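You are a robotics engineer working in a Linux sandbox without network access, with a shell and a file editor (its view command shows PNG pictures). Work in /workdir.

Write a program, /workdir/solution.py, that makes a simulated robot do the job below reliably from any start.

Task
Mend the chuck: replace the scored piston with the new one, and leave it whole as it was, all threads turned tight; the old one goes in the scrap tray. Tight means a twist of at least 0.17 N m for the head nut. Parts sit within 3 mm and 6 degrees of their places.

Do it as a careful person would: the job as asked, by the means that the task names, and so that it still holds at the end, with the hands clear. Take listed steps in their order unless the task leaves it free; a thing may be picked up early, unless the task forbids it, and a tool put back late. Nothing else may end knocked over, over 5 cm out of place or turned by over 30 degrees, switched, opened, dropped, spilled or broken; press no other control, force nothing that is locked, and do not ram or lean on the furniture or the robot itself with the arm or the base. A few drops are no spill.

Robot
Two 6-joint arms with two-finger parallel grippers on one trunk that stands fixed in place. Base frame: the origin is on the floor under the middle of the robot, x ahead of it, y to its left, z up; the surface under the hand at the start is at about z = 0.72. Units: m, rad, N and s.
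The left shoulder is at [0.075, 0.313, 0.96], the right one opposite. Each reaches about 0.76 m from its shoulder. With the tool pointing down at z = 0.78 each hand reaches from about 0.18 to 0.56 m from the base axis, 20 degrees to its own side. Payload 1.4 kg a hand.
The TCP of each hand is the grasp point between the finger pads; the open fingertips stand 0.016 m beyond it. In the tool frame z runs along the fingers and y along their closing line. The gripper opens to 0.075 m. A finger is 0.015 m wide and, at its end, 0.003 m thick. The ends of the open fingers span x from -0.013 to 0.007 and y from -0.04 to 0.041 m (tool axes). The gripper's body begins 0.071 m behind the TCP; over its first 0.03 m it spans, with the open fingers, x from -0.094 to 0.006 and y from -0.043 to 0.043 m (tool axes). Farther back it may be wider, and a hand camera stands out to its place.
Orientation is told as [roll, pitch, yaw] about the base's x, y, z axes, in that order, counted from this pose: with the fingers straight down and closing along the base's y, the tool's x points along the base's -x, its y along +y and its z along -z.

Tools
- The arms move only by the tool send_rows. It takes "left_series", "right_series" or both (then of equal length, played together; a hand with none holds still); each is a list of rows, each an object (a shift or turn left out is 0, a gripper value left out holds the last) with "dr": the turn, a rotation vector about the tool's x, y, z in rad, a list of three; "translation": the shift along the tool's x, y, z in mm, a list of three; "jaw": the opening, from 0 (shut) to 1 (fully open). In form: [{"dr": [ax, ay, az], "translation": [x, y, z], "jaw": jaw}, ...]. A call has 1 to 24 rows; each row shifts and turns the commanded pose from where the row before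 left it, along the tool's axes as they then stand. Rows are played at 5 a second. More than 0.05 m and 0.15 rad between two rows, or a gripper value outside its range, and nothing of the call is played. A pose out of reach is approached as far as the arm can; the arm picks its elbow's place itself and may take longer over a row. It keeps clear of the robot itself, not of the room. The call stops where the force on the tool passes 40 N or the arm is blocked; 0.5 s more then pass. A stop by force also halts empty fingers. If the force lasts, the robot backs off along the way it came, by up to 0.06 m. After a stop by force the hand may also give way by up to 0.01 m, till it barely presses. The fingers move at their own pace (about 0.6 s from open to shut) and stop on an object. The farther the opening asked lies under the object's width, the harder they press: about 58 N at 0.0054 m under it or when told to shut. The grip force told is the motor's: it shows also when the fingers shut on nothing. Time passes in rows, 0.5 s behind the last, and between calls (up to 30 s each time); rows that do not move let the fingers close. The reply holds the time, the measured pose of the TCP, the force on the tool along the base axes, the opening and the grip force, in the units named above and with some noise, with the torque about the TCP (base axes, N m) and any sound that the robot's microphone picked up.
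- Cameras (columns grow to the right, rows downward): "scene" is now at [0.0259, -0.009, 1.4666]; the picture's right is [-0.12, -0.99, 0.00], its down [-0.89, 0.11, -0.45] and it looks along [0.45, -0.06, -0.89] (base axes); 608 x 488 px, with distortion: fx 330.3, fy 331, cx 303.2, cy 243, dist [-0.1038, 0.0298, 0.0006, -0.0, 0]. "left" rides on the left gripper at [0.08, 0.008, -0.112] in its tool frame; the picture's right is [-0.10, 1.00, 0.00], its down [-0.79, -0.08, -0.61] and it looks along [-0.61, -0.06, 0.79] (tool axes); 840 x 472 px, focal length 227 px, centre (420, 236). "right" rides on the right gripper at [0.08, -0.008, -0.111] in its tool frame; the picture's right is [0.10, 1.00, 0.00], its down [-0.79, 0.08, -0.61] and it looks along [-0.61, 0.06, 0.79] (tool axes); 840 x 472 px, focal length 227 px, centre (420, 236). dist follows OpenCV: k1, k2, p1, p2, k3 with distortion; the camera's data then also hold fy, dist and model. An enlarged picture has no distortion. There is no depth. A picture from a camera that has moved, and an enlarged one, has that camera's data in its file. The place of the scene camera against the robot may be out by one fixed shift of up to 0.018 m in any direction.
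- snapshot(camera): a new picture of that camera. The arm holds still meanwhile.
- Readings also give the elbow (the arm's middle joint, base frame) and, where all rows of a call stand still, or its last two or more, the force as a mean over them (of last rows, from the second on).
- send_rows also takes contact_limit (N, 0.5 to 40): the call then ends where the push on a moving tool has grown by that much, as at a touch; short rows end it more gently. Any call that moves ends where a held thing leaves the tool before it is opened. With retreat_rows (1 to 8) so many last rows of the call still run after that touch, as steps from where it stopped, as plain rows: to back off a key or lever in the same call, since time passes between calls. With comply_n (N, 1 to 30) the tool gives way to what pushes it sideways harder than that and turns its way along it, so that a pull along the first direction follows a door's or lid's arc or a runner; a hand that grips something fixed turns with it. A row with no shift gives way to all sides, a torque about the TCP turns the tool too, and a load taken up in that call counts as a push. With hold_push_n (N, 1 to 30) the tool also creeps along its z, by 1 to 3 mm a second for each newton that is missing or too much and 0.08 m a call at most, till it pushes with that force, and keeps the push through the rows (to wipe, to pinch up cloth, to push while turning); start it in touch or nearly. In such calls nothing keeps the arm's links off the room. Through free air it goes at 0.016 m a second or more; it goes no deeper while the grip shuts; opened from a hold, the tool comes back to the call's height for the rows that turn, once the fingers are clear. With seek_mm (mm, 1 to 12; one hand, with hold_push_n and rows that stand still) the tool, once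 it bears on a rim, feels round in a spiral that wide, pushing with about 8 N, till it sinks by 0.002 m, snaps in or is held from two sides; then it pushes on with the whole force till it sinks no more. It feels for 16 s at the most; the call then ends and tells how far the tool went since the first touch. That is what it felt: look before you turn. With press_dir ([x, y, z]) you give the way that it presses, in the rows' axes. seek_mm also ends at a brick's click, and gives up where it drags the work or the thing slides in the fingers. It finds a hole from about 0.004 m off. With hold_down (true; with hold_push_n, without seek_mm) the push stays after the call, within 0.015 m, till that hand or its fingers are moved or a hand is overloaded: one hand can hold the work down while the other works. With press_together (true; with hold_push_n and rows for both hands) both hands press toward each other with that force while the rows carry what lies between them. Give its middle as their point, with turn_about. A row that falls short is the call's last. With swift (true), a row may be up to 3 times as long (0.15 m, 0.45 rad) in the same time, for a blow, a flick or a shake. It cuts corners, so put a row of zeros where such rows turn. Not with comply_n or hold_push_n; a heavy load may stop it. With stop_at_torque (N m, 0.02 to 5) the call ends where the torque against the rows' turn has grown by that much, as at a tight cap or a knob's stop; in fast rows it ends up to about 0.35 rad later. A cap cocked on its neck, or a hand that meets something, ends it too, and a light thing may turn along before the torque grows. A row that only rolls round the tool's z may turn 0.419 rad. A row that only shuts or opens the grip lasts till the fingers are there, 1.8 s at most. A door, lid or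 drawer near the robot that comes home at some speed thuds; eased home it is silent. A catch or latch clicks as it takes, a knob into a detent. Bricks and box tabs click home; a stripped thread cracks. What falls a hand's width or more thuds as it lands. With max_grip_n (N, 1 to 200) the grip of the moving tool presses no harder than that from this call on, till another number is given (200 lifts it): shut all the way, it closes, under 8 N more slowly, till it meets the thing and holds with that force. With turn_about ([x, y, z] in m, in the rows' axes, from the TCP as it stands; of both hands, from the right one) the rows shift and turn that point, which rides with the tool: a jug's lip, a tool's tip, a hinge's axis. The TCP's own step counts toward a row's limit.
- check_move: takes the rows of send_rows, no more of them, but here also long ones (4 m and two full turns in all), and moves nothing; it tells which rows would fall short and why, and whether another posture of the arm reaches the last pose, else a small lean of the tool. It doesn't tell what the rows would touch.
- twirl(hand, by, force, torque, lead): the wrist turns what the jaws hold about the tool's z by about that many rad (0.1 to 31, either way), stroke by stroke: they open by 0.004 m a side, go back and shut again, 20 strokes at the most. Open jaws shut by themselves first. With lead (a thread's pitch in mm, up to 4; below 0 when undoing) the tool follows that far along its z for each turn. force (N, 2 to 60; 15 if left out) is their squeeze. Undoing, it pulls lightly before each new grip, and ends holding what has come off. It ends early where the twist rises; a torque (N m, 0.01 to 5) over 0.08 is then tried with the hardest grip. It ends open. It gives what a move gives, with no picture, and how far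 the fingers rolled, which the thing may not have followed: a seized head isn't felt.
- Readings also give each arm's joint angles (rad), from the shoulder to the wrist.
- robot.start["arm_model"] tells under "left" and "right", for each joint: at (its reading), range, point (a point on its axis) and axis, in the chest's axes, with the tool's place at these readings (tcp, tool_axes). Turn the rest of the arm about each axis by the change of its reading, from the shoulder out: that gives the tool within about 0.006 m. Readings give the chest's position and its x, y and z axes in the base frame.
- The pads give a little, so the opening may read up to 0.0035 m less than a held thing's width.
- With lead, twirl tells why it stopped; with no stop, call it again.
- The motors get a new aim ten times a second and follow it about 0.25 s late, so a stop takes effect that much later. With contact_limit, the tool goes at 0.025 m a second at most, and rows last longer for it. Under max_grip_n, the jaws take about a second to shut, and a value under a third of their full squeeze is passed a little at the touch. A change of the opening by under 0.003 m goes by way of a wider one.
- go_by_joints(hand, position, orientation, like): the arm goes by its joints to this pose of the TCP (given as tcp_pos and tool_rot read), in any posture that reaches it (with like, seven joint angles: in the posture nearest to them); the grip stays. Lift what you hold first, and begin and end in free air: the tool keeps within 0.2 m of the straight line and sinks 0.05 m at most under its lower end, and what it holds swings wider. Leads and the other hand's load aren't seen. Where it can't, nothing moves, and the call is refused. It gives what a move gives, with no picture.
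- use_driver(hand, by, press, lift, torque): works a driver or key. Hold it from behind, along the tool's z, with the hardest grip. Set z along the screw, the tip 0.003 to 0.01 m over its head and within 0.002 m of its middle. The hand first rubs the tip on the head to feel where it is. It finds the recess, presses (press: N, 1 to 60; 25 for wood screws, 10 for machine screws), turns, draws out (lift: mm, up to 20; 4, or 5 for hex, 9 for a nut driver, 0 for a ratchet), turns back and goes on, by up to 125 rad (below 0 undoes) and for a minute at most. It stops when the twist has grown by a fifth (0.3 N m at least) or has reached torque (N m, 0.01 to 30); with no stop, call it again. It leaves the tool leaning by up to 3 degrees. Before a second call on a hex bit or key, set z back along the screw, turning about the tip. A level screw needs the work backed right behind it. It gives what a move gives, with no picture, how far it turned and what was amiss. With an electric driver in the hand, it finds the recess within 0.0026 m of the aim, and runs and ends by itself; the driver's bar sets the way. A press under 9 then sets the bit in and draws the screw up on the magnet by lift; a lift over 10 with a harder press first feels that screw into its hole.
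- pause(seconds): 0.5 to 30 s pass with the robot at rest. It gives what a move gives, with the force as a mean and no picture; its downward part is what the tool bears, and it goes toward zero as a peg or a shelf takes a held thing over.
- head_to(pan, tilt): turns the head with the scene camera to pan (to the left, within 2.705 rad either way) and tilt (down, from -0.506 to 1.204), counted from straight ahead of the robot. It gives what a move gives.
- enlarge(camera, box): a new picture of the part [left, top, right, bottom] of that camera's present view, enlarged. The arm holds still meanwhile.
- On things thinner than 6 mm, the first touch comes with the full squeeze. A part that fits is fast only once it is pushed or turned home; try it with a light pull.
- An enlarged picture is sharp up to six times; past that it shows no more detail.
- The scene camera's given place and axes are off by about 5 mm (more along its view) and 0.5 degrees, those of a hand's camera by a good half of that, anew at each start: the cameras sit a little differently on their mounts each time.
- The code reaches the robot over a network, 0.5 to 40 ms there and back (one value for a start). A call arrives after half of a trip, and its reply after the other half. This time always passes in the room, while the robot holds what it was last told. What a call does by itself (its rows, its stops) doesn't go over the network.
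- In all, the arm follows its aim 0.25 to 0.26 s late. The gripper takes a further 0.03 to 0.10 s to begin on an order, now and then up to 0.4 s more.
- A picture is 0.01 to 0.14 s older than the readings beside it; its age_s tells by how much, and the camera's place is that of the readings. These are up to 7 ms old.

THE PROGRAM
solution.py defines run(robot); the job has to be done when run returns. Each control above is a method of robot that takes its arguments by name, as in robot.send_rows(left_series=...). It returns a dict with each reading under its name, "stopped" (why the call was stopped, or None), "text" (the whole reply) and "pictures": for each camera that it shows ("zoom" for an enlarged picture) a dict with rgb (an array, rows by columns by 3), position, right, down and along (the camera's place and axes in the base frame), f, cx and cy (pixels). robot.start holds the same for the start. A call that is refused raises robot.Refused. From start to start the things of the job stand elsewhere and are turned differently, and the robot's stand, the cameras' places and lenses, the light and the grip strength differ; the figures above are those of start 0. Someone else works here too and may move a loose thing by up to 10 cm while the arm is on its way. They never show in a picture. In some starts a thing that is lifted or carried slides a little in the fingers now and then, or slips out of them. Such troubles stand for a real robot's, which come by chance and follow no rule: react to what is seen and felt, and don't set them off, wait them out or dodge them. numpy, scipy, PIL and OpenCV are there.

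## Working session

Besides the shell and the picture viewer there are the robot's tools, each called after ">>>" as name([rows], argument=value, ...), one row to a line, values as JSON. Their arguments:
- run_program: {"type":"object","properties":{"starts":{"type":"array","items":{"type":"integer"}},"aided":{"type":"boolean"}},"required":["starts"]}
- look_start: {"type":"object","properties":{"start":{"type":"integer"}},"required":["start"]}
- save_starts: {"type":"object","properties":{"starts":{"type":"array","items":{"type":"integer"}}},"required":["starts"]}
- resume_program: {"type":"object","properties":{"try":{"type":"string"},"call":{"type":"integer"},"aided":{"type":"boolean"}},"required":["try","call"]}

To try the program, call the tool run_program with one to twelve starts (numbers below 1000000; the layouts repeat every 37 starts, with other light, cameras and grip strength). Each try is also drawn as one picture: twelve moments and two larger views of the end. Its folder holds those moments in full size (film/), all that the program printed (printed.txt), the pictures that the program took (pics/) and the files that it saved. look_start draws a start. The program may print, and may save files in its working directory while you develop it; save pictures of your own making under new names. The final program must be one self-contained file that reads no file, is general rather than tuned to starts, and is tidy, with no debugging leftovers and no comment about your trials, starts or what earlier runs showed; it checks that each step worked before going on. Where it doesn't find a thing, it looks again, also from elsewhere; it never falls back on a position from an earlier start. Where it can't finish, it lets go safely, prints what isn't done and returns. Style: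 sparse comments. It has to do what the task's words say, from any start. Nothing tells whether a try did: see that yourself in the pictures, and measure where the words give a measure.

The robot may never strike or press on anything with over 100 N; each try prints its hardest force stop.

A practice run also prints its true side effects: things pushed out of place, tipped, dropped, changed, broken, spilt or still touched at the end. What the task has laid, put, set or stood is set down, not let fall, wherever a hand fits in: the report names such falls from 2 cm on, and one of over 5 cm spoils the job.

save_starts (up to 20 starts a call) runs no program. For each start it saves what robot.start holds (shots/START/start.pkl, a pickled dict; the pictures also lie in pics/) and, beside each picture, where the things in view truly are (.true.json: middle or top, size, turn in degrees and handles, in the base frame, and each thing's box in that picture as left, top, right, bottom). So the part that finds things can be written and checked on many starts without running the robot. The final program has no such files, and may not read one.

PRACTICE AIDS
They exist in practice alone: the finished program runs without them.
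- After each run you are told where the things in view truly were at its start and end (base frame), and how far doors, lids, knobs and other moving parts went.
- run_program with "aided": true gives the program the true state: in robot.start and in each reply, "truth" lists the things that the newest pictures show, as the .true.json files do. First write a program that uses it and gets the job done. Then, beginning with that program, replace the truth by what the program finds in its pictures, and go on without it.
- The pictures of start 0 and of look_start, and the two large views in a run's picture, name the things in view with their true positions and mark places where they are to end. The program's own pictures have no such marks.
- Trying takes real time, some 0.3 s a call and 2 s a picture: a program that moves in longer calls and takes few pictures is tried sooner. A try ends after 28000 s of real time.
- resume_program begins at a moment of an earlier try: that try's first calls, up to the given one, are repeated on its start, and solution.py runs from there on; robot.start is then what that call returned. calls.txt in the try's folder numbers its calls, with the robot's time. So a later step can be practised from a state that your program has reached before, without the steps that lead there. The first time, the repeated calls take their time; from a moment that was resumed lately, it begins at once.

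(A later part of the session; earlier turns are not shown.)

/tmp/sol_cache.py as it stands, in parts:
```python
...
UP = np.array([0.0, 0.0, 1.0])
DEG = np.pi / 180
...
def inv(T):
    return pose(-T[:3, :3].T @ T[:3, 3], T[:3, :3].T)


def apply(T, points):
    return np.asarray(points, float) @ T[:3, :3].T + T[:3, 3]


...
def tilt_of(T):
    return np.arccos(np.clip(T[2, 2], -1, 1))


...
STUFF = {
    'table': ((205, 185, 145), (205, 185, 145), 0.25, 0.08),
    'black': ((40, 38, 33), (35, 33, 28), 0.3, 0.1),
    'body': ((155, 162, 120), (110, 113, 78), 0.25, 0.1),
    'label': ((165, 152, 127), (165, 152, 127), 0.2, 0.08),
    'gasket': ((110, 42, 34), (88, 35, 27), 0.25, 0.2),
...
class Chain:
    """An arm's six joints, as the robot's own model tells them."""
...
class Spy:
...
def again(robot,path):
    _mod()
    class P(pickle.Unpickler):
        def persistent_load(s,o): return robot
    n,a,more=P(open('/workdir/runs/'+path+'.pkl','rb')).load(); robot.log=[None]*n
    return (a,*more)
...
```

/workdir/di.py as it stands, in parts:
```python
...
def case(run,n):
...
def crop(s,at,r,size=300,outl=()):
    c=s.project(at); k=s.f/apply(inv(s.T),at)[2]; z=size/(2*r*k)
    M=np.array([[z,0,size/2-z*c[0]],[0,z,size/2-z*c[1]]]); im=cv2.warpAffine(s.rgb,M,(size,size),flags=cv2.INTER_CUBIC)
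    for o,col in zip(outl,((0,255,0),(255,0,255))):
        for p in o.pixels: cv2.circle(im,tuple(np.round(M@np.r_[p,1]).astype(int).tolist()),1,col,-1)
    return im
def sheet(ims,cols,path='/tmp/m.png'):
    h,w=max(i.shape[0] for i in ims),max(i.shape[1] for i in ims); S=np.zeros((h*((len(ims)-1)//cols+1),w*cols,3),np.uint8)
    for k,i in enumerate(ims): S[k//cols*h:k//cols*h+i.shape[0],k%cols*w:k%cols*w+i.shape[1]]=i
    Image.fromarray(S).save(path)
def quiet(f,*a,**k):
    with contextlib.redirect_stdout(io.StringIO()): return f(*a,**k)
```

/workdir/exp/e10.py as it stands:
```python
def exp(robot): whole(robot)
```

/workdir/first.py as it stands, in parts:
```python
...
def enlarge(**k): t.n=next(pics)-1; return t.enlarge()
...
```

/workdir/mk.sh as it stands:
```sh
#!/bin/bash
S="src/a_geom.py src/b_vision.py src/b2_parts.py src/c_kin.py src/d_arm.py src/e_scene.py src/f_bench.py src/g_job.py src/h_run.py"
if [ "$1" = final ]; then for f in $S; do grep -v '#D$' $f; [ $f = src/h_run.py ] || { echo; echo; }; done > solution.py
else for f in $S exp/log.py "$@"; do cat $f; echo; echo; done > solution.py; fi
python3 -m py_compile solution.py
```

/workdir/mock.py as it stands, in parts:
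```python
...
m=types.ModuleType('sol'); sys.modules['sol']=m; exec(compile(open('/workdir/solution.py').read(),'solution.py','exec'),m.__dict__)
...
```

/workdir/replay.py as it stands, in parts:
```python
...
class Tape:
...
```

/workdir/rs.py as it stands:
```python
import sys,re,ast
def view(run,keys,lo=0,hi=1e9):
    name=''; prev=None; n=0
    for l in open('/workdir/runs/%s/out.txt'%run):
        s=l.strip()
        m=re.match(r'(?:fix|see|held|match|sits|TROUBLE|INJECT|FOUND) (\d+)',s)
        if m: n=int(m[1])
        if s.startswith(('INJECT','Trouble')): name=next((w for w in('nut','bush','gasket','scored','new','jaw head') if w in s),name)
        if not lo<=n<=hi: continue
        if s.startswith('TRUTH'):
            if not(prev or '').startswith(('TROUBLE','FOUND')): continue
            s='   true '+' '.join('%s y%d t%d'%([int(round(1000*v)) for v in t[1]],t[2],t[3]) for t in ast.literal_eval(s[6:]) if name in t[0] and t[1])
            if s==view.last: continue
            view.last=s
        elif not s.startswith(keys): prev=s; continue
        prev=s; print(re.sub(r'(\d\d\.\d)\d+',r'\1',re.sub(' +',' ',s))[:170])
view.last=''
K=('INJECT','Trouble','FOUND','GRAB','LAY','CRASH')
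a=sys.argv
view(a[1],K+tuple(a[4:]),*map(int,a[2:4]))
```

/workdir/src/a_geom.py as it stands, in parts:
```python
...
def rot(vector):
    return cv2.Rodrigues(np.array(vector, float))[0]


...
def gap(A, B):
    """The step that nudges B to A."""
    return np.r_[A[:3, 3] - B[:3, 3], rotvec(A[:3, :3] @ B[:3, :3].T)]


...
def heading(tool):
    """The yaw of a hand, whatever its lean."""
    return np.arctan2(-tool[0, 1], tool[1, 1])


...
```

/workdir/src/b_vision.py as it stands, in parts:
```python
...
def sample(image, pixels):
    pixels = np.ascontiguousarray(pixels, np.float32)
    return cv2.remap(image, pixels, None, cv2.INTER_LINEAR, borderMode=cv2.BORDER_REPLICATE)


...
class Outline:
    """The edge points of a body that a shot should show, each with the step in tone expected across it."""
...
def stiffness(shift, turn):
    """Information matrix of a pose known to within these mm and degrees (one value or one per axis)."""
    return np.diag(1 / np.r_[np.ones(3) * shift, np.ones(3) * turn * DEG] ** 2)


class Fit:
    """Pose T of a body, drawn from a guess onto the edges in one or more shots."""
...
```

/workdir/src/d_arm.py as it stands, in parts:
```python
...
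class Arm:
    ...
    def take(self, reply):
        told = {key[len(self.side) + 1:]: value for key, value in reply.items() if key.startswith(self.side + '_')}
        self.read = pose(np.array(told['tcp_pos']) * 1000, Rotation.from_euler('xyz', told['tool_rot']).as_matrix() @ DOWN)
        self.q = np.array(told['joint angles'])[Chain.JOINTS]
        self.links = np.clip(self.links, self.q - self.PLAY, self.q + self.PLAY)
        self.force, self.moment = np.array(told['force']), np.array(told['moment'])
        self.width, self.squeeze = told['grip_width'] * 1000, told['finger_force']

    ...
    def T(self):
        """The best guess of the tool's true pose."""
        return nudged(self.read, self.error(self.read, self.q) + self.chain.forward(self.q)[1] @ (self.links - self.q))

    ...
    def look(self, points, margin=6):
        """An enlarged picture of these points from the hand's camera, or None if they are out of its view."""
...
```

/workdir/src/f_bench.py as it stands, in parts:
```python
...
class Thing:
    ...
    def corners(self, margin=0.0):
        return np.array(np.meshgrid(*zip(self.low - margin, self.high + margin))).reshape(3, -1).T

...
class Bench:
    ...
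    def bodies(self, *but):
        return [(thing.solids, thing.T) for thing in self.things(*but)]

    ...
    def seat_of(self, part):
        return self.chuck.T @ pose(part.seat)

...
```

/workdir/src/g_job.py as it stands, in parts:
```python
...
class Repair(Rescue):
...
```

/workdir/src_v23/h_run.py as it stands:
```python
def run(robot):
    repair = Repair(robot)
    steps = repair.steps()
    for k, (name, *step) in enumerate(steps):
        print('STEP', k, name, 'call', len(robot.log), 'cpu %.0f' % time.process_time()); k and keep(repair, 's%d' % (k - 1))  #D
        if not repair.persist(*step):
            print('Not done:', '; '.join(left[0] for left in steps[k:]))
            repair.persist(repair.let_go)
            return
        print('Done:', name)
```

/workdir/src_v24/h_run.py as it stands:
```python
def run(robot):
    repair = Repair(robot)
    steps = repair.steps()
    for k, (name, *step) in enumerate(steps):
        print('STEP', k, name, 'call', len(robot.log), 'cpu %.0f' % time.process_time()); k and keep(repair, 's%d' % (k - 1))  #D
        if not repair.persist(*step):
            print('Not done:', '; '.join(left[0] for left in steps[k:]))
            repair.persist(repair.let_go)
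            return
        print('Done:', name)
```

View /tmp/m.png

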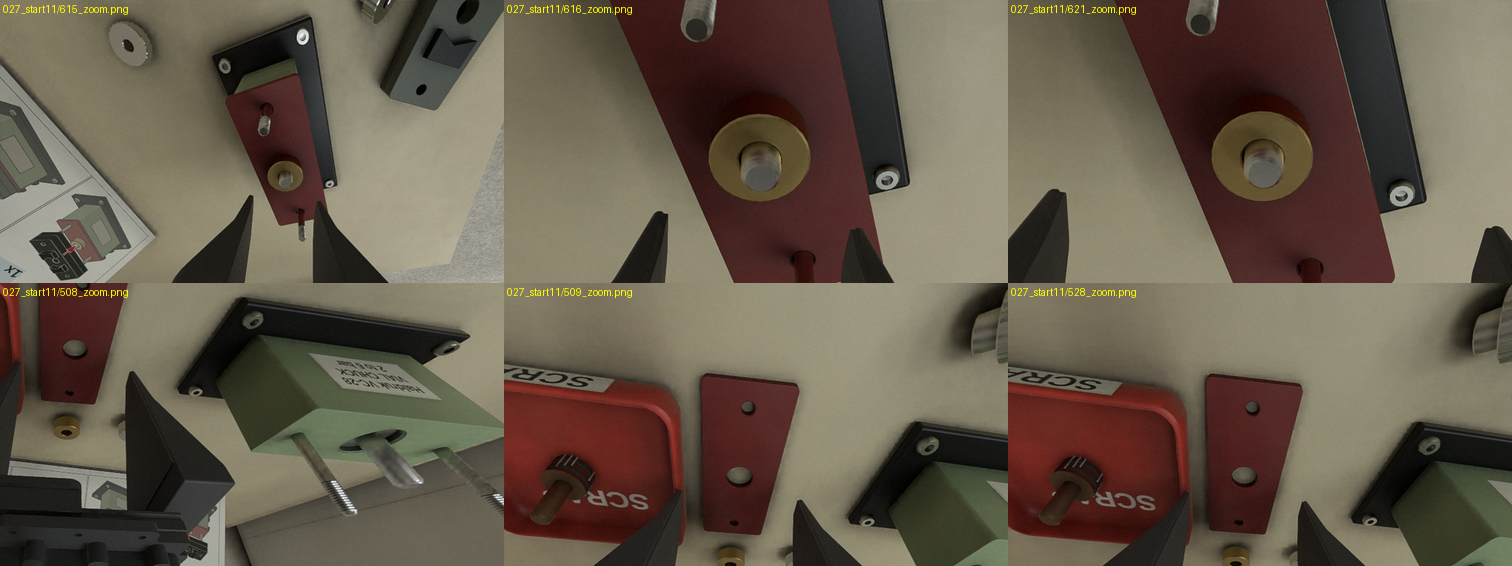

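```bash
cd /workdir && cat replay.py; cat exp/log.py | head -120; grep -h "sits .* guide bush" runs/0[12]*/out.txt | awk '{k=$2; if(k!=p) print $5; p=k}' | sort -n | uniq -c | tr '\n' ';'
```

```text
"""Replays a run's own solution.py against its logged replies."""
import sys,os,types,pickle,glob,json,io,contextlib
import numpy as np
from PIL import Image
class End(BaseException): pass
class Tape:
    class Refused(Exception): pass
    def __init__(s,run,until=None):
        s.run=run='/workdir/runs/'+run; s.tape=pickle.load(open(run+'/log.pkl','rb')); s.n=0; s.until=until or len(s.tape)
        f=run+'/start.pkl'
        s.start=pickle.load(open(f if os.path.exists(f) else '/workdir/shots/%s/start.pkl'%run.split('start')[-1],'rb'))
        s.pics=dict(zip([l[0] for l in s.tape if l[1]=='enlarge'],sorted(glob.glob(run+'/pics/*_zoom.png'),key=lambda f:int(f.split('/')[-1].split('_')[0]))))
    def __getattr__(s,name):
        def f(**k):
            if s.n>=s.until: raise End()
            l=s.tape[s.n]; s.n+=1
            if l[1]!=name: print('DIVERGED',l[0],l[1],name,file=sys.stderr); raise End()
            r=dict(l[3])
            if name=='enlarge':
                p=json.load(open(s.pics[l[0]][:-4]+'.json')); p['rgb']=np.array(Image.open(s.pics[l[0]]).convert('RGB')); r['pictures']={'zoom':p}
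            return r
        return f
def module(run):
    m=types.ModuleType('sol'); sys.modules['sol']=m
    exec(compile(open('/workdir/runs/'+run+'/solution.py').read(),'solution.py','exec'),m.__dict__)
    m.keep=lambda *a:None
    return m
def play(m,run,until=None):
    t=Tape(run,until); s=m.Spy(t); jobs=[]; init=m.Bench.__init__
    def hook(j,r): jobs.append(j); init(j,r)
    m.Bench.__init__=hook; out=io.StringIO()
    with contextlib.redirect_stdout(out):
        try: m.exp(s)
        except End: pass
        except m.Trouble: pass
    m.Bench.__init__=init
    return jobs[0],out.getvalue()
import pickle, time, os, sys, types
np.set_printoptions(precision=2,suppress=True,linewidth=200,legacy='1.25')
U=np.array([1,1,1,DEG,DEG,DEG])
START=int(os.getcwd().split('start')[-1]) if '_start' in os.getcwd() else -1
class Spy:
    def __init__(s,robot): s.r=robot; s.start=robot.start; s.Refused=robot.Refused; s.log=[]; s.truth=robot.start.get('truth')
    def __getattr__(s,name):
        def f(**k):
            r=getattr(s.r,name)(**k); s.last=r; s.truth=r.get('truth')
            s.log.append((len(s.log)+1,name,k,{a:b for a,b in r.items() if a!='pictures'}))
            extra=[l for l in r['text'].split('\n') if l and not l.startswith(('left_','right_','t:','chest','head pan','left joints','right joints','taken')) and 'times; it has' not in l]
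            if (extra and name not in('enlarge','snapshot')) or r['stopped']: print('   #',len(s.log),name,r.get('t'),extra)
            return r
        return f
def show(a,tag=''):
    print(len(a.robot.log),tag,'T',a.T[:3,3].round(1),'aim-read',(gap(a.aim,a.read)/U).round(1),'F',a.force,'M',a.moment,'w %.1f %.0f'%(a.width,a.squeeze))
def truth(robot,*names):
    print('   TRUTH',[(t['name'],t.get('centre'),t.get('yaw'),t.get('tilt')) for t in robot.truth or [] if any(n in t['name'] for n in names)])
whole=run
def run(robot):
    s=Spy(robot); old=sys.stdout; sys.stdout=open('out.txt','w',buffering=1); pickle.dump(robot.start,open('start.pkl','wb'))
    try: exp(s); sys.stdout.flush(); print("DONE",[l.strip()[9:50] for l in open("out.txt") if l.startswith("Not done")],sum(l.startswith("Trouble") for l in open("out.txt")),"troubles",file=old)
    except Exception as e:
        import traceback; print('CRASH',traceback.format_exc()); print('CRASH',repr(e),file=old)
    finally: pickle.dump(s.log,open('log.pkl','wb')); sys.stdout=old
def _mod():
    m=types.ModuleType('sol'); sys.modules['sol']=m
    for k,v in list(globals().items()):
        if isinstance(v,type) and v.__module__ in('<run_path>','sol','__main__'): v.__module__='sol'; setattr(m,k,v)
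def keep(a,name,*more):
    _mod(); r=a.robot
    class P(pickle.Pickler):
        def persistent_id(s,o): return 'robot' if o is r else None
    with open(name+'.pkl','wb') as f: P(f).dump((len(r.log),a,more))
def again(robot,path):
    _mod()
    class P(pickle.Unpickler):
        def persistent_load(s,o): return robot
    n,a,more=P(open('/workdir/runs/'+path+'.pkl','rb')).load(); robot.log=[None]*n
    return (a,*more)
def bias(j,seat,attempt): return seat
def mishap(j,arm,path): pass
      2 0.04;      7 0.05;      4 0.06;      9 0.07;      3 0.08;      4 0.09;      1 0.24;      5 0.25;      1 0.28;      1 0.30;      3 0.32;      2 0.33;      1 0.35;      1 0.37;      1 0.38;      1 0.44;      1 0.45;      2 0.46;      1 0.47;      5 0.48;      2 0.49;      3 0.50;      1 0.51;      3 0.52;      1 0.53;      1 0.60;      1 0.66;      1 0.70;      2 0.71;      1 0.72;      4 0.73;      3 0.74;      2 0.75;      6 0.76;      4 0.77;      1 0.78;
```

```bash
cd /workdir && for p in "new piston" "gasket" "jaw head" "head nut"; do echo "$p"; grep -h "sits [0-9]* $p" runs/0[12]*/out.txt | sed "s/$p/X/" | awk '{k=$2; if(k!=p) print $4; p=k}' | sort -n | uniq -c | awk '{printf "%s:%s ", $2,$1}'; echo; done; ls runs | sed 's/_start.*//' | uniq -c | tr '\n' ';'; df -h /workdir | tail -1
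```

```text
new piston
0.06:1 0.09:4 0.11:1 0.12:1 0.13:1 0.15:1 0.20:1 0.22:1 0.24:1 0.25:1 0.67:1 0.68:1 0.69:1 0.70:7 0.71:2 0.72:7 0.73:7 0.74:6 0.75:7 0.76:6 0.77:1 0.78:6 0.79:3 0.80:2 
gasket
0.16:1 0.18:2 0.19:4 0.20:3 0.63:8 0.64:9 0.65:10 0.66:15 0.67:5 0.68:2 0.72:1 
jaw head
0.08:2 0.09:2 0.10:3 0.11:2 0.13:3 0.14:3 0.15:2 0.16:2 0.17:1 0.18:1 0.19:2 0.23:1 0.72:3 0.73:1 0.74:4 0.75:5 0.76:3 0.77:9 0.78:7 0.79:10 0.80:3 
head nut
0.00:3 0.04:3 0.05:2 0.06:3 0.07:6 0.08:7 0.09:11 0.10:8 0.11:4 0.12:3 0.13:9 0.14:3 0.15:5 0.16:2 0.17:1 0.18:2 0.19:2 0.20:1 0.22:1 0.24:1 0.56:1 0.59:1 0.60:1 0.61:2 0.62:3 0.63:2 0.65:1 0.66:6 0.67:3 0.68:8 0.69:7 0.70:5 0.71:11 0.72:12 0.73:7 0.74:6 0.75:1 0.76:3 
      1 003;      1 004;      1 005;      6 006;      1 007;      1 008;      3 009;      1 010;      1 011;      4 012;      1 013;      1 014;      8 015;      4 016;     12 017;      1 018;      1 019;     12 020;     12 021;     12 022;     12 023;     12 024;      1 025;     12 027;/dev/vda        252G   58G   25G  71% /
```

```bash
cd /workdir && for r in runs/02*; do echo -n "${r#runs/}: "; grep -h "sits .* guide bush" $r/out.txt | awk '{k=$2; if(k!=p) printf "%s@%s ", $5,$2; p=k}'; echo; done | awk 'NF>1' | tr '\n' ';' | fold -w 220; cat mock.py | head -60
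```

```text
020_start1: 0.37@426 0.33@431 0.30@434 0.25@482 0.32@485 0.38@527 0.32@530 0.25@579 0.33@582 0.35@622 0.32@625 ;020_start12: 0.52@366 ;020_start13: 0.48@361 ;020_start16: 0.48@450 ;020_start23: 0.47@588 ;020_start25: 0.5
1@375 ;020_start29: 0.49@324 ;020_start30: 0.50@317 ;020_start34: 0.48@365 ;020_start35: 0.52@357 ;020_start6: 0.49@359 ;020_start8: 0.53@439 ;021_start100: 0.77@328 ;021_start101: 0.76@359 ;021_start102: 0.75@384 ;021_s
tart76: 0.72@372 ;021_start81: 0.76@350 ;021_start84: 0.73@364 ;021_start88: 0.07@203 0.07@206 0.09@241 0.06@244 0.08@280 0.07@283 0.09@318 0.06@321 0.09@356 0.07@359 0.08@395 0.07@398 ;021_start89: 0.76@397 ;021_start91
: 0.76@384 ;021_start95: 0.74@334 ;021_start98: 0.74@362 ;022_start101: 0.77@359 ;022_start88: 0.77@388 ;023_start0: 0.08@196 0.05@218 0.07@428 0.73@453 ;023_start22: 0.07@316 0.07@320 0.05@325 0.06@330 0.60@584 ;023_sta
rt31: 0.09@358 0.71@384 ;023_start36: 0.73@503 ;023_start88: 0.71@393 ;023_start96: 0.76@317 ;024_start0: 0.05@428 ;024_start22: 0.05@604 ;027_start0: 0.04@198 0.05@398 0.05@579 0.05@760 0.04@939 ;027_start1: 0.66@858 ;0
27_start101: 0.73@380 ;027_start11: 0.28@565 0.25@570 0.24@731 0.25@895 0.25@1047 ;027_start16: 0.78@645 ;027_start22: 0.06@393 0.76@612 ;027_start3: 0.07@413 0.74@462 ;027_start8: 0.75@612 ;027_start88: 0.77@422 ;027_st
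art96: 0.70@336 ;"""Kinematic stand-in with stubbed hand vision: catches crashes and planning failures."""
from replay import *
import time
m=types.ModuleType('sol'); sys.modules['sol']=m; exec(compile(open('/workdir/solution.py').read(),'solution.py','exec'),m.__dict__)
globals().update({k:v for k,v in m.__dict__.items() if not k.startswith('__') and k not in('run',)})
m.Arm.STICK=m.Arm.PLAY=m.Arm.DRAG=np.zeros(6); m.Arm.SPRING=m.Arm.SPRING*3
class Mock:
    Refused=Tape.Refused
    def __init__(s,j,last):
        s.j=j; s.last=dict(last); s.start=j.robot.start; s.t=0; s.aim={a.side:a.aim for a in j.arms}; s.w={a.side:75. for a in j.arms}; s.q={a.side:a.q for a in j.arms}; s.turn={n:0. for n in j.nuts}; s.grab=None
    def send_rows(s,**k):
        for a in s.j.arms:
            rows=k.get(a.side+'_series')
            if not rows: continue
            assert len(rows)<=24
            for r in rows:
                f=3 if k.get('swift') else 1; assert norm(np.array(r['translation'],float))<=50*f and norm(np.array(r.get('dr',[0,0,0]),float))<=.15*f
                old=s.aim[a.side]; T=s.aim[a.side]=old@pose(r['translation'],rot(r.get('dr',[0,0,0]))); s.t+=.2
                s.q[a.side],ok=a.chain.solve(T,s.q[a.side])
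                if not ok: print('MOCK out of reach')
                tip=apply(nudged(T,a.error(T,s.q[a.side])),UP*TIP)
                if s.grab: s.turn[s.grab]=max(s.turn[s.grab]+wrap(heading(T)-heading(old)),-9 if s.hard else min(0,s.turn[s.grab]))
                if 'jaw' in r:
                    s.grab=None; s.w[a.side]=r['jaw']*75; s.hard=k.get('max_grip_n',200)>50
                    if r['jaw']==0:
                        p=min((p for p in s.j.parts if p.T is not None),key=lambda p:norm(apply(p.T,UP*p.grip)-tip)+30*(p.seated and p not in s.j.nuts and p is not s.j.stack()[1])); s.w[a.side]=p.span-1.3
                        if p in s.j.nuts and p.seated: s.grab=p
            s.t+=.5; T=s.aim[a.side]; true=nudged(T,a.error(T,s.q[a.side])); mz=.1
            if a.part:
                P=true@a.part.in_hand; z=s.j.floor_at(P[:3,3])[2]
                if s.j.chuck.covers(P[:3,3]): z=TABLE+a.part.seat[2]+5*(a.part in s.j.nuts)
                if a.part in s.j.nuts and P[2,3]<z and z>800 and not s.grab: s.grab=a.part; s.turn[a.part]=38
                T=raised(T,max(0,z-P[2,3]))
            if s.grab and s.turn[s.grab]<37.9: T=raised(T,min(0,TABLE+108-apply(true,UP*TIP)[2])); mz+=max(0,-s.turn[s.grab])*.7+.1*(s.turn[s.grab]<0)
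            s.last.update({a.side+'_tcp_pos':T[:3,3]/1000,a.side+'_tool_rot':Rotation.from_matrix(T[:3,:3]@DOWN).as_euler('xyz'),a.side+'_joint angles':np.insert(a.chain.solve(T,s.q[a.side])[0],2,0),a.side+'_grip_width':s.w[a.side]/1000,a.side+'_moment':[0,0,mz]})
        return dict(s.last,stopped=None,text='',t=s.t)
def go(run):
    t=Tape(run); spy=m.Spy(t); j=m.Repair(spy)
    old=m.again(spy,run+'/s0')[0]; spy.log=[]
    for a in j.arms: a.take(t.tape[1][3]); a.aim=a.read; a.parked=True
    for n in('survey','bare','blocked'): setattr(j,n,getattr(old,n))
    if j.blocked.min()>=0: fr=cv2.morphologyEx((j.blocked<=0).astype(np.uint8),cv2.MORPH_CLOSE,np.ones((5,5),np.uint8))>0; j.blocked=inset(~fr)-inset(fr) # signed
    for a,b in zip([j.chuck,j.scrap,j.stock,*j.parts],[old.chuck,old.scrap,old.stock,*old.parts]): a.T=b.T
    j.arm=j.arms[old.arms.index(old.arm)]; j.keep_place(j.gasket); j.keep_place(j.head)
    spy.r=Mock(j,t.tape[1][3])
    for n in('fix','see','see_held','see_on_chuck'): setattr(j,n,lambda *a:True)
    for a in j.arms: a.find_mount=lambda:True
    for k,s in enumerate(j.steps()[1:]): print("STEP",k,s[0],spy.r.t,time.process_time()); assert j.persist(*s[1:])
    print('DONE',run,spy.r.t)
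if __name__=='__main__': go(sys.argv[1])
```

```bash
cd /workdir && ./mk.sh exp/e10.py && cat > t70.py <<'E'
from di import *
import re
def sits(run,call,name='guide bush'):
    """state just before the seat check at this call"""
    steps=[(int(l.split()[1]),int(l.split('call')[1].split()[0])) for l in open('runs/%s/out.txt'%run) if l.startswith('STEP')]
    k=max(k for k,c in steps if c<call)
    t=Tape(run); spy=m.Spy(t); j=m.again(spy,'%s/s%d'%(run,k-1))[0]
    fresh=m.Repair(spy)
    for a,b in zip(j.parts,fresh.parts):
        for key,v in b.__dict__.items():
            if key in('solids','bulk','hull','fitted','lays','tips','low','high','middle') or not hasattr(a,key): setattr(a,key,v)
    arm=j.arm; n=call-2
    while t.tape[n][1]=='enlarge': n-=1
    arm.links=np.array(t.tape[n][3][arm.side+'_joint angles'])[m.Chain.JOINTS]; arm.take(t.tape[n][3]); t.n=call-2; spy.log=[None]*t.n
    arm.still_picture=lambda box: spy.enlarge(camera=arm.side,box=box)['pictures']['zoom']
    part=next(p for p in j.parts if p.name==name); part.T=None; part.seated=False
    ok=quiet(j.fix,arm)
    seat=j.seat_of(part); shot=arm.look(apply(seat,np.vstack([part.corners(8),part.corners()+UP*part.entry])))
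    return j,part,seat,shot,ok
if __name__=='__main__':
    ims=[]
    for run,call in (('027_start11',565),('027_start1',858),('027_start101',380),('020_start1',426)):
        j,part,seat,shot,ok=sits(run,call)
        fit=m.Fit([shot],part.solids,seat,stiffness((.05,.05,3),.1),j.bodies(part)); o=fit.outlines[0]
        print(run,ok,'%.2f'%fit.score,fit.count)
        names=list(STUFF)
        for key in sorted({tuple(sorted(l)) for l in o.look.T.tolist()}):
            sel=np.array([tuple(sorted(l))==key for l in o.look.T.tolist()])
            s=np.where(o.look[0][sel]==key[0],1,-1)[:,None]
            meas=(sample(shot.tone,(o.pixels+4*o.normal)[None])-sample(shot.tone,(o.pixels-4*o.normal)[None]))[0][sel]*s
            print('   ',[names[k//2]+'ts'[k%2] for k in key],sel.sum(),'w %.2f'%o.weight[sel].mean(),(o.step[sel]*s).mean(0).round(2).tolist(),np.median(meas,0).round(2).tolist())
        ims.append(crop(shot,apply(seat,UP*10),25,380,[o]))
    sheet(ims,4)
E
python3 t70.py | sed -E 's/([0-9]\.[0-9]{2})[0-9]+/\1/g'
```

```text
027_start11 True 0.25 97
    ['gaskett', 'brasst'] 38 w 0.16 [-0.76, 1.15, -0.08] [-0.01, 0.08, -0.12]
    ['gaskett', 'brasss'] 23 w 0.32 [0.24, -0.27, -0.86] [0.13, -0.18, -0.27]
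    ['brasst', 'brasss'] 19 w 0.36 [1.0, -1.42, -0.79] [0.72, -0.72, -0.23]
    ['brasst', 'holet'] 17 w 0.25 [1.22, 0.22, 0.67] [0.06, 0.01, -0.03]
027_start1 True 0.60 95
    ['gaskett', 'brasst'] 35 w 0.66 [-0.76, 1.15, -0.08] [-0.53, 0.68, -0.32]
    ['gaskett', 'brasss'] 23 w 0.48 [0.24, -0.27, -0.86] [0.28, -0.57, -0.63]
    ['brasst', 'brasss'] 20 w 0.70 [1.0, -1.42, -0.79] [1.14, -1.26, -0.19]
    ['brasst', 'holet'] 17 w 0.54 [1.22, 0.22, 0.67] [0.38, -0.03, -0.04]
027_start101 True 0.39 96
    ['gaskett', 'brasst'] 37 w 0.31 [-0.76, 1.15, -0.08] [-0.39, 0.48, -0.13]
    ['gaskett', 'brasss'] 22 w 0.46 [0.24, -0.27, -0.86] [0.2, -0.26, -0.71]
    ['brasst', 'brasss'] 20 w 0.49 [1.0, -1.42, -0.79] [0.63, -0.87, -0.4]
    ['brasst', 'holet'] 17 w 0.33 [1.22, 0.22, 0.67] [0.21, -0.01, 0.07]
020_start1 True 0.60 96
    ['gaskett', 'brasst'] 37 w 0.63 [-0.76, 1.15, -0.08] [-0.49, 0.6, -0.39]
    ['gaskett', 'brasss'] 22 w 0.45 [0.24, -0.27, -0.86] [0.27, -0.6, -0.42]
    ['brasst', 'brasss'] 20 w 0.72 [1.0, -1.42, -0.79] [1.03, -1.09, -0.22]
    ['brasst', 'holet'] 17 w 0.56 [1.22, 0.22, 0.67] [0.06, -0.03, -0.03]
```

View /tmp/m.png

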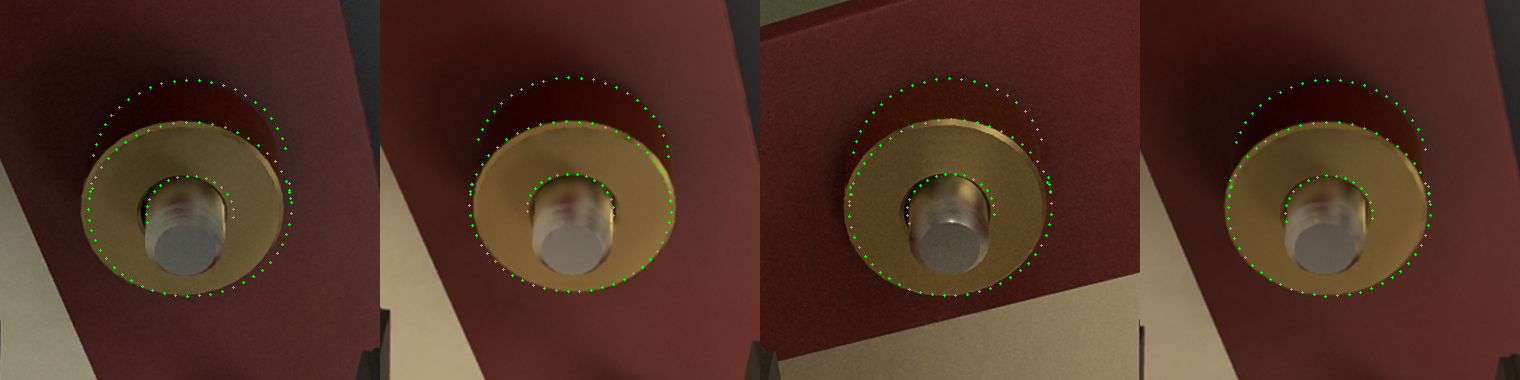

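```bash
cd /workdir && cat src/a_geom.py | sed -n 1,107p | grep -n "def \|^import\|^from" ; cat > t71.py <<'E'
from t70 import *
for name in ('guide bush','new piston'):
  for run in sorted(glob.glob('runs/02[0137]_*')):
    run=run[5:]; L=[l.split() for l in open('runs/%s/out.txt'%run)]
    calls=[]
    for i,l in enumerate(L):
        if l[:1]==['sits'] and ' '.join(l[2:4])==name and any('pressed' in x for x in L[i-3]+L[i-2]) and int(l[1]) not in calls: calls.append(int(l[1]))
    for call in calls[:1]:
        try: j,part,seat,shot,ok=sits(run,call,name)
        except Exception as e: print(run,'skip',repr(e)[:60]); continue
        axes=np.kron(np.eye(2),rot(UP*heading(j.arm.T))); out=''
        for pr in ((.05,.05,3),(.05,1,3),(.2,1,3),(1,1,3)):
            fit=m.Fit([shot],part.solids,seat,axes@stiffness(pr,.1)@axes.T,j.bodies(part))
            out+=' | %.2f %s'%(fit.score,(axes.T@gap(fit.T,seat))[:3].round(1))
        print(name[:5],run,ok,out)
E
python3 t71.py
```

```text
1:from contextlib import suppress
2:from itertools import product
3:from types import SimpleNamespace
5:import cv2
6:import numpy as np
7:from scipy.spatial.transform import Rotation
15:def rot(vector):
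19:def rotvec(matrix):
23:def pose(position=(0, 0, 0), axes=None):
31:def upright(position, yaw=0.0):
35:def inv(T):
39:def apply(T, points):
43:def nudged(T, step):
48:def gap(A, B):
53:def lever(arm):
60:def raised(T, height):
64:def backed(tool, distance):
69:def level_about(y):
75:def norm(v):
79:def wrap(angle, period=2 * np.pi):
83:def yaw_of(T):
87:def heading(tool):
92:def tilt_of(T):
96:def between(A, B, pace, spin):
103:def eased(path):
guide 020_start1 True  | 0.60 [ 0.  -0.3  0.4] | 0.68 [ 0.  -0.6  0.4] | 0.70 [ 0.3 -0.5  0.1] | 0.71 [ 0.6 -0.5 -0.4]
guide 020_start12 True  | 0.77 [-0.   0.1 -0.7] | 0.77 [-0.   0.1 -0.7] | 0.77 [-0.2  0.1 -0.5] | 0.77 [-0.3  0.2 -0.2]
guide 020_start13 True  | 0.73 [-0.  -0.3  0. ] | 0.78 [-0.  -0.5 -0. ] | 0.79 [-0.2 -0.5  0.2] | 0.79 [-0.3 -0.5  0.4]
guide 020_start16 True  | 0.72 [-0.  -0.3 -0.5] | 0.79 [-0.  -0.6 -0.5] | 0.80 [-0.2 -0.5 -0.2] | 0.79 [-0.4 -0.5  0.1]
guide 020_start23 True  | 0.69 [-0.  -0.3 -0.4] | 0.75 [-0.  -0.5 -0.4] | 0.75 [-0.3 -0.5 -0.1] | 0.76 [-0.4 -0.5  0.1]
guide 020_start25 True  | 0.74 [0.  0.1 0.2] | 0.73 [0.  0.1 0.2] | 0.74 [0.  0.1 0.2] | 0.74 [0.  0.1 0.1]
guide 020_start29 True  | 0.72 [0.  0.  0.6] | 0.72 [0.  0.1 0.6] | 0.73 [0.3 0.1 0.2] | 0.76 [ 0.5  0.  -0.2]
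guide 020_start30 True  | 0.73 [-0.  -0.  -0.6] | 0.73 [-0.  -0.  -0.6] | 0.75 [-0.5  0.   0. ] | 0.75 [-0.8  0.1  0.6]
guide 020_start34 True  | 0.73 [-0.  -0.2  0.2] | 0.78 [-0.  -0.4  0.2] | 0.78 [-0.1 -0.4  0.3] | 0.78 [-0.2 -0.4  0.5]
guide 020_start35 True  | 0.75 [-0.  -0.  -0.2] | 0.75 [-0.  -0.1 -0.2] | 0.76 [-0.2 -0.1  0.2] | 0.75 [-0.5 -0.1  0.5]
guide 020_start6 True  | 0.73 [0.  0.3 0.2] | 0.79 [0.  0.5 0.3] | 0.80 [0.2 0.5 0. ] | 0.80 [ 0.4  0.5 -0.2]
guide 020_start8 True  | 0.76 [-0.   0.1 -0.2] | 0.76 [-0.   0.1 -0.2] | 0.76 [-0.2  0.1  0. ] | 0.76 [-0.4  0.1  0.3]
guide 021_start100 True  | 0.77 [0.  0.  0.4] | 0.77 [0.  0.1 0.4] | 0.78 [0.2 0.1 0.1] | 0.79 [ 0.5  0.  -0.2]
guide 021_start101 True  | 0.76 [ 0.   0.2 -0.1] | 0.79 [ 0.   0.3 -0.1] | 0.79 [ 0.   0.3 -0.1] | 0.79 [ 0.   0.3 -0.1]
guide 021_start102 True  | 0.73 [-0.1 -0.2 -0.6] | 0.78 [-0.  -0.5 -0.6] | 0.79 [-0.4 -0.4 -0.1] | 0.79 [-0.7 -0.4  0.4]
guide 021_start76 True  | 0.71 [ 0.  -0.2  0.7] | 0.76 [ 0.  -0.4  0.7] | 0.77 [ 0.3 -0.4  0.3] | 0.78 [ 0.5 -0.5 -0.1]
guide 021_start81 True  | 0.76 [ 0.   0.1 -0.1] | 0.77 [ 0.   0.1 -0.1] | 0.77 [ 0.   0.1 -0.1] | 0.77 [ 0.   0.1 -0.1]
guide 021_start84 True  | 0.71 [ 0.  -0.3  0.9] | 0.77 [ 0.  -0.5  0.9] | 0.78 [ 0.3 -0.5  0.5] | 0.79 [ 0.5 -0.5  0.1]
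guide 021_start89 True  | 0.76 [ 0.   0.1 -0.1] | 0.76 [-0.   0.2 -0. ] | 0.76 [-0.   0.2 -0. ] | 0.76 [-0.   0.2  0. ]
guide 021_start91 True  | 0.76 [-0.  -0.1 -0.7] | 0.76 [-0.  -0.1 -0.7] | 0.77 [-0.3 -0.1 -0.2] | 0.76 [-0.4 -0.1  0. ]
guide 021_start95 True  | 0.74 [-0.  -0.1  0.2] | 0.75 [ 0.  -0.3  0.1] | 0.75 [ 0.  -0.3  0.1] | 0.75 [ 0.  -0.3  0.1]
guide 021_start98 True  | 0.69 [-0.   0.2 -0.9] | 0.77 [-0.1  0.4 -0.8] | 0.79 [-0.5  0.4 -0.1] | 0.79 [-0.8  0.4  0.5]
guide 023_start0 True  | 0.73 [-0.  -0.1 -0.4] | 0.77 [-0.  -0.3 -0.5] | 0.78 [-0.3 -0.3  0. ] | 0.77 [-0.4 -0.2  0.2]
guide 023_start22 True  | 0.60 [-0.  -0.2 -0.8] | 0.66 [-0.  -0.4 -0.8] | 0.67 [-0.3 -0.4 -0.6] | 0.63 [-0.5 -0.4 -0.3]
guide 023_start31 True  | 0.67 [ 0.   0.3 -0.2] | 0.77 [-0.   0.6 -0.1] | 0.77 [-0.2  0.6  0.1] | 0.77 [-0.3  0.6  0.4]
guide 023_start36 True  | 0.73 [ 0.  -0.1  1. ] | 0.72 [ 0.  -0.1  1. ] | 0.74 [ 0.3 -0.1  0.6] | 0.77 [ 0.7 -0.2  0.1]
guide 023_start88 True  | 0.63 [ 0.   0.3 -0.1] | 0.78 [-0.   0.7 -0. ] | 0.78 [-0.   0.7  0. ] | 0.78 [-0.   0.7  0. ]
guide 023_start96 True  | 0.75 [0.  0.2 0.5] | 0.78 [0.  0.3 0.6] | 0.79 [0.3 0.3 0.2] | 0.80 [ 0.5  0.2 -0.2]
guide 027_start1 True  | 0.60 [-0.   0.3 -0.3] | 0.71 [ 0.   0.6 -0.4] | 0.71 [ 0.2  0.6 -0.6] | 0.72 [ 0.4  0.6 -0.9]
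guide 027_start101 True  | 0.39 [-0.  -0.1  0.3] | 0.79 [ 0.  -0.8  0.2] | 0.79 [ 0.1 -0.8  0. ] | 0.79 [ 0.2 -0.8 -0.1]
guide 027_start11 True  | 0.25 [ 0.  -0.1  0.6] | 0.68 [ 0.  -1.1  0.5] | 0.70 [ 0.3 -1.1  0. ] | 0.72 [ 0.7 -1.  -0.5]
guide 027_start16 True  | 0.78 [ 0.   0.  -0.3] | 0.78 [ 0.   0.  -0.3] | 0.78 [ 0.   0.  -0.3] | 0.78 [ 0.   0.  -0.3]
guide 027_start22 True  | 0.75 [-0.  -0.2 -0.4] | 0.77 [-0.  -0.3 -0.4] | 0.78 [-0.3 -0.3  0.1] | 0.77 [-0.6 -0.2  0.5]
guide 027_start3 True  | 0.74 [-0.1 -0.1 -0.6] | 0.74 [-0.  -0.2 -0.6] | 0.76 [-0.5 -0.1 -0. ] | 0.77 [-0.6 -0.1  0.3]
guide 027_start8 True  | 0.75 [-0.  -0.2 -0.6] | 0.77 [-0.  -0.3 -0.6] | 0.77 [-0.2 -0.3 -0.3] | 0.77 [-0.4 -0.3 -0.1]
guide 027_start88 True  | 0.76 [-0.  -0.3 -0.1] | 0.80 [ 0.  -0.5 -0.2] | 0.80 [ 0.  -0.5 -0.2] | 0.80 [ 0.  -0.5 -0.3]
guide 027_start96 True  | 0.65 [-0.  -0.3  0.5] | 0.74 [ 0.  -0.6  0.4] | 0.76 [ 0.5 -0.6 -0. ] | 0.79 [ 0.7 -0.6 -0.4]
new p 020_start1 True  | 0.73 [ 0.  -0.2  0.3] | 0.78 [-0.  -0.6  0.4] | 0.78 [-0.  -0.6  0.4] | 0.78 [-0.1 -0.6  0.5]
new p 020_start12 True  | 0.78 [-0.  -0.1  0.1] | 0.80 [ 0.  -0.2  0.2] | 0.80 [ 0.  -0.2  0.2] | 0.80 [ 0.1 -0.2  0.1]
new p 020_start13 True  | 0.76 [-0.  -0.1  0.8] | 0.77 [ 0.  -0.2  0.8] | 0.77 [ 0.  -0.2  0.8] | 0.77 [ 0.  -0.2  0.8]
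new p 020_start16 True  | 0.74 [-0.  -0.1  0.9] | 0.75 [ 0.  -0.4  0.9] | 0.76 [ 0.  -0.4  0.9] | 0.75 [ 0.2 -0.4  0.7]
new p 020_start23 True  | 0.75 [-0.  -0.1  0.6] | 0.76 [-0.  -0.4  0.6] | 0.76 [-0.  -0.4  0.6] | 0.76 [-0.  -0.4  0.6]
new p 020_start25 True  | 0.73 [0.  0.  0.3] | 0.73 [0.  0.1 0.3] | 0.73 [0.  0.1 0.3] | 0.74 [ 0.6  0.1 -0.1]
new p 020_start29 True  | 0.68 [0.  0.1 0.9] | 0.71 [0.  0.3 1. ] | 0.71 [0.  0.3 1. ] | 0.72 [0.4 0.3 0.5]
new p 020_start30 True  | 0.75 [-0.  -0.   0.2] | 0.76 [-0.  -0.1  0.2] | 0.76 [-0.  -0.1  0.3] | 0.76 [-0.2 -0.1  0.3]
new p 020_start34 True  | 0.78 [0.  0.  0.6] | 0.78 [0.  0.1 0.6] | 0.78 [0.  0.1 0.6] | 0.78 [0.1 0.1 0.6]
new p 020_start35 True  | 0.71 [-0.  -0.1  0.9] | 0.77 [-0.  -0.5  0.9] | 0.77 [-0.  -0.5  0.9] | 0.77 [-0.3 -0.5  1.2]
new p 020_start6 True  | 0.73 [-0.  -0.1  0.8] | 0.76 [ 0.  -0.4  0.7] | 0.76 [ 0.  -0.4  0.7] | 0.76 [ 0.2 -0.4  0.5]
new p 020_start8 True  | 0.73 [-0.  -0.1  0.8] | 0.75 [ 0.  -0.3  0.7] | 0.75 [ 0.  -0.3  0.7] | 0.75 [ 0.  -0.3  0.7]
new p 021_start100 True  | 0.78 [0.  0.  0.6] | 0.78 [0.  0.1 0.6] | 0.78 [0.  0.1 0.6] | 0.78 [0.3 0.  0.4]
new p 021_start101 True  | 0.69 [-0.  -0.1  0.6] | 0.73 [ 0.  -0.4  0.6] | 0.73 [ 0.  -0.4  0.6] | 0.73 [ 0.1 -0.4  0.4]
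new p 021_start102 True  | 0.76 [-0.  -0.1  0.7] | 0.78 [ 0.  -0.3  0.7] | 0.78 [ 0.  -0.3  0.6] | 0.78 [ 0.3 -0.3  0.3]
new p 021_start76 True  | 0.75 [-0.  -0.1 -0.1] | 0.77 [ 0.  -0.2 -0.1] | 0.77 [ 0.  -0.2 -0.1] | 0.77 [ 0.1 -0.2 -0.2]
new p 021_start81 True  | 0.70 [0.  0.1 0.6] | 0.74 [0.  0.4 0.6] | 0.74 [0.  0.4 0.6] | 0.74 [0.1 0.4 0.5]
new p 021_start84 True  | 0.67 [-0.  -0.2  0.6] | 0.76 [-0.  -0.6  0.6] | 0.76 [-0.  -0.6  0.6] | 0.76 [-0.2 -0.6  0.8]
new p 021_start89 True  | 0.74 [-0.  -0.  -0.1] | 0.74 [-0.  -0.1 -0.1] | 0.74 [-0.  -0.1 -0.1] | 0.74 [-0.4 -0.   0.3]
new p 021_start91 True  | 0.71 [-0.  -0.   0.8] | 0.71 [ 0.  -0.   0.8] | 0.71 [ 0.  -0.   0.8] | 0.71 [ 0.1 -0.   0.7]
new p 021_start95 True  | 0.68 [-0.  -0.2  0.5] | 0.72 [ 0.  -0.5  0.5] | 0.72 [ 0.  -0.5  0.5] | 0.72 [ 0.1 -0.5  0.4]
new p 021_start96 True  | 0.73 [0.  0.1 0.7] | 0.74 [0.  0.3 0.7] | 0.74 [0.  0.3 0.7] | 0.74 [0.2 0.3 0.6]
new p 021_start98 True  | 0.69 [0.  0.1 0.5] | 0.74 [0.  0.4 0.6] | 0.74 [0.  0.4 0.6] | 0.74 [0.2 0.4 0.3]
new p 023_start0 True  | 0.67 [-0.  -0.1  0.5] | 0.72 [-0.  -0.5  0.5] | 0.72 [-0.  -0.5  0.5] | 0.72 [-0.  -0.5  0.5]
new p 023_start22 True  | 0.72 [0.  0.1 0.4] | 0.71 [0.  0.2 0.4] | 0.71 [0.  0.2 0.4] | 0.71 [0.1 0.2 0.4]
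new p 023_start31 True  | 0.73 [0. 0. 1.] | 0.74 [0. 0. 1.] | 0.74 [0.  0.  0.9] | 0.74 [0.5 0.  0.5]
new p 023_start36 True  | 0.68 [ 0.  -0.   0.8] | 0.69 [ 0.  -0.1  0.8] | 0.69 [ 0.  -0.1  0.8] | 0.69 [ 0.4 -0.1  0.4]
new p 023_start88 True  | 0.77 [-0.  -0.   0.8] | 0.77 [ 0.  -0.1  0.8] | 0.77 [ 0.  -0.1  0.8] | 0.77 [ 0.2 -0.1  0.5]
new p 023_start96 True  | 0.75 [-0.  -0.1  0.7] | 0.77 [ 0.  -0.3  0.7] | 0.77 [ 0.  -0.3  0.7] | 0.77 [ 0.2 -0.3  0.6]
new p 027_start1 True  | 0.76 [ 0. -0. -0.] | 0.76 [-0.  -0.1 -0. ] | 0.76 [-0.  -0.1 -0. ] | 0.76 [-0.1 -0.1  0. ]
new p 027_start101 True  | 0.70 [-0.  -0.1  0.8] | 0.74 [ 0.  -0.4  0.8] | 0.74 [ 0.  -0.4  0.8] | 0.74 [ 0.2 -0.4  0.5]
new p 027_start11 True  | 0.76 [-0.   0.1  1. ] | 0.78 [-0.   0.2  1. ] | 0.78 [-0.   0.2  1. ] | 0.78 [-0.1  0.2  1.1]
new p 027_start22 True  | 0.75 [-0.  -0.   0.4] | 0.76 [ 0.  -0.2  0.4] | 0.76 [ 0.  -0.2  0.4] | 0.76 [ 0.1 -0.2  0.3]
new p 027_start3 True  | 0.77 [-0.  -0.1  0.6] | 0.81 [ 0.  -0.5  0.6] | 0.81 [ 0.  -0.5  0.6] | 0.81 [ 0.3 -0.5  0.5]
new p 027_start8 True  | 0.71 [-0.  -0.1  0.1] | 0.78 [-0.  -0.5  0. ] | 0.78 [-0.  -0.5  0. ] | 0.78 [-0.2 -0.5  0.3]
new p 027_start88 True  | 0.75 [-0.  -0.   0.9] | 0.75 [ 0.  -0.1  0.8] | 0.75 [ 0.  -0.1  0.8] | 0.75 [ 0.2 -0.1  0.6]
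new p 027_start96 True  | 0.78 [-0.  -0.   0.6] | 0.78 [ 0.  -0.1  0.6] | 0.78 [ 0.  -0.1  0.6] | 0.78 [ 0.2 -0.1  0.5]
```

```bash
cd /workdir && cat > t72.py <<'E'
from t70 import *
import t70
R=[]
for run in sorted(glob.glob('runs/02[017]_*')):
    run=run[5:]; L=[l.split() for l in open('runs/%s/out.txt'%run)]
    calls=[]
    for i,l in enumerate(L):
        if l[:1]==['sits'] and ' '.join(l[2:4])=='head nut' and any('TWIST' in x for x in L[i-3]+L[i-2]) and int(l[1]) not in calls: calls.append(int(l[1]))
    for call in calls[1:2]:
        try: j,part,seat,shot,ok=sits(run,call,'head nut')
        except Exception as e: print(run,'skip',repr(e)[:60]); continue
        row=[]
        for pr in ((.05,.05,3),(.3,.3,3),(1,1,3)):
            fit=m.Fit([shot],part.solids,seat,stiffness(pr,.1),j.bodies(part)); row+=[fit.score,gap(fit.T,seat)[2]]
        R.append(row)
R=np.array(R); np.set_printoptions(precision=2); print(len(R)); print(R.min(0)); print(R.mean(0)); print(R.max(0))
E
python3 t72.py; python3 rs.py 027_start34 | cut -c1-200 | tail -30
```

```text
14
[ 0.56 -0.86  0.68 -0.47  0.67 -0.17]
[0.68 0.4  0.73 0.34 0.73 0.31]
[0.73 1.   0.75 1.3  0.76 0.93]
INJECT 183 jaw head [434.3 377.1 832.5] 19 27
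Trouble: the jaw head has slipped.
 true [426, 302, 742] y50 t14
FOUND 200 jaw head [418.8 307.9 741.7] 14.5
GRAB jaw head cost 1.5 left 45 z axis [ 0.44 0.18 -0.88] y axis [-0.75 0.62 -0.25] lay 0
GRAB jaw head cost 1.0 left 45 z axis [ 0.44 0.18 -0.88] y axis [-0.74 0.62 -0.25] lay 0
LAY jaw head 0 cpu 54
FOUND 235 jaw head [432.4 375.3 736.5] 0.00899596209952527
 true [439, 369, 737] y0 t0
INJECT 271 gasket [382.4 260.0 858.3] 11 22
Trouble: the gasket has slipped.
 true [439, 245, 729] y-90 t164
FOUND 288 gasket [431.9 251.3 729.2] 15.6
Trouble: the gasket lies where no hand gets hold of it.
FOUND 305 gasket [431.9 251.4 729.2] 15.7
Trouble: the gasket lies where no hand gets hold of it.
FOUND 324 gasket [431.9 251.4 729.2] 15.5
Trouble: the gasket lies where no hand gets hold of it.
FOUND 341 gasket [431.8 251.4 729.3 ] 15.6
Trouble: the gasket lies where no hand gets hold of it.
FOUND 358 gasket [431.9 251.4 729.2] 15.7
Trouble: the gasket lies where no hand gets hold of it.
```

```bash
cd /workdir && cat > t73.py <<'E'
from di import *
j,part,places,shots,truth=case('027_start34',288)
best=quiet(j.make_out,shots,part,places); print(best.merit,apply(best.T,part.middle),tilt_of(best.T)/DEG,[t for t in truth if 'gasket' in t['name']])
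print('rel',inv(j.chuck.T)@best.T)
print('corners z',apply(best.T,part.corners())[:,2])
sheet([crop(s,apply(best.T,part.middle),90,480,[m.Outline(s,part.solids,best.T,j.bodies(part))]) for s in shots],3)
pickle.dump(best.T,open('/tmp/T34.pkl','wb'))
E
python3 t73.py
```

```text
0.6061030216966405 [431.9 251.4 729.2] 15.636756559906214 [{'name': 'head gasket', 'centre': [0.439, 0.245, 0.729], 'size': [0.116, 0.048, 0.005], 'yaw': -90.0, 'tilt': 164, 'foot_top_z': [0.72, 0.738]}]
rel [[ -1.   -0.   -0.  -17.4]
 [  0.   -1.   -0.3 -45.6]
 [ -0.   -0.3   1.    6.9]
 [  0.    0.    0.    1. ]]
corners z [733.3 738.1 733.3 738.  720.4 725.2 720.4 725.1]
```

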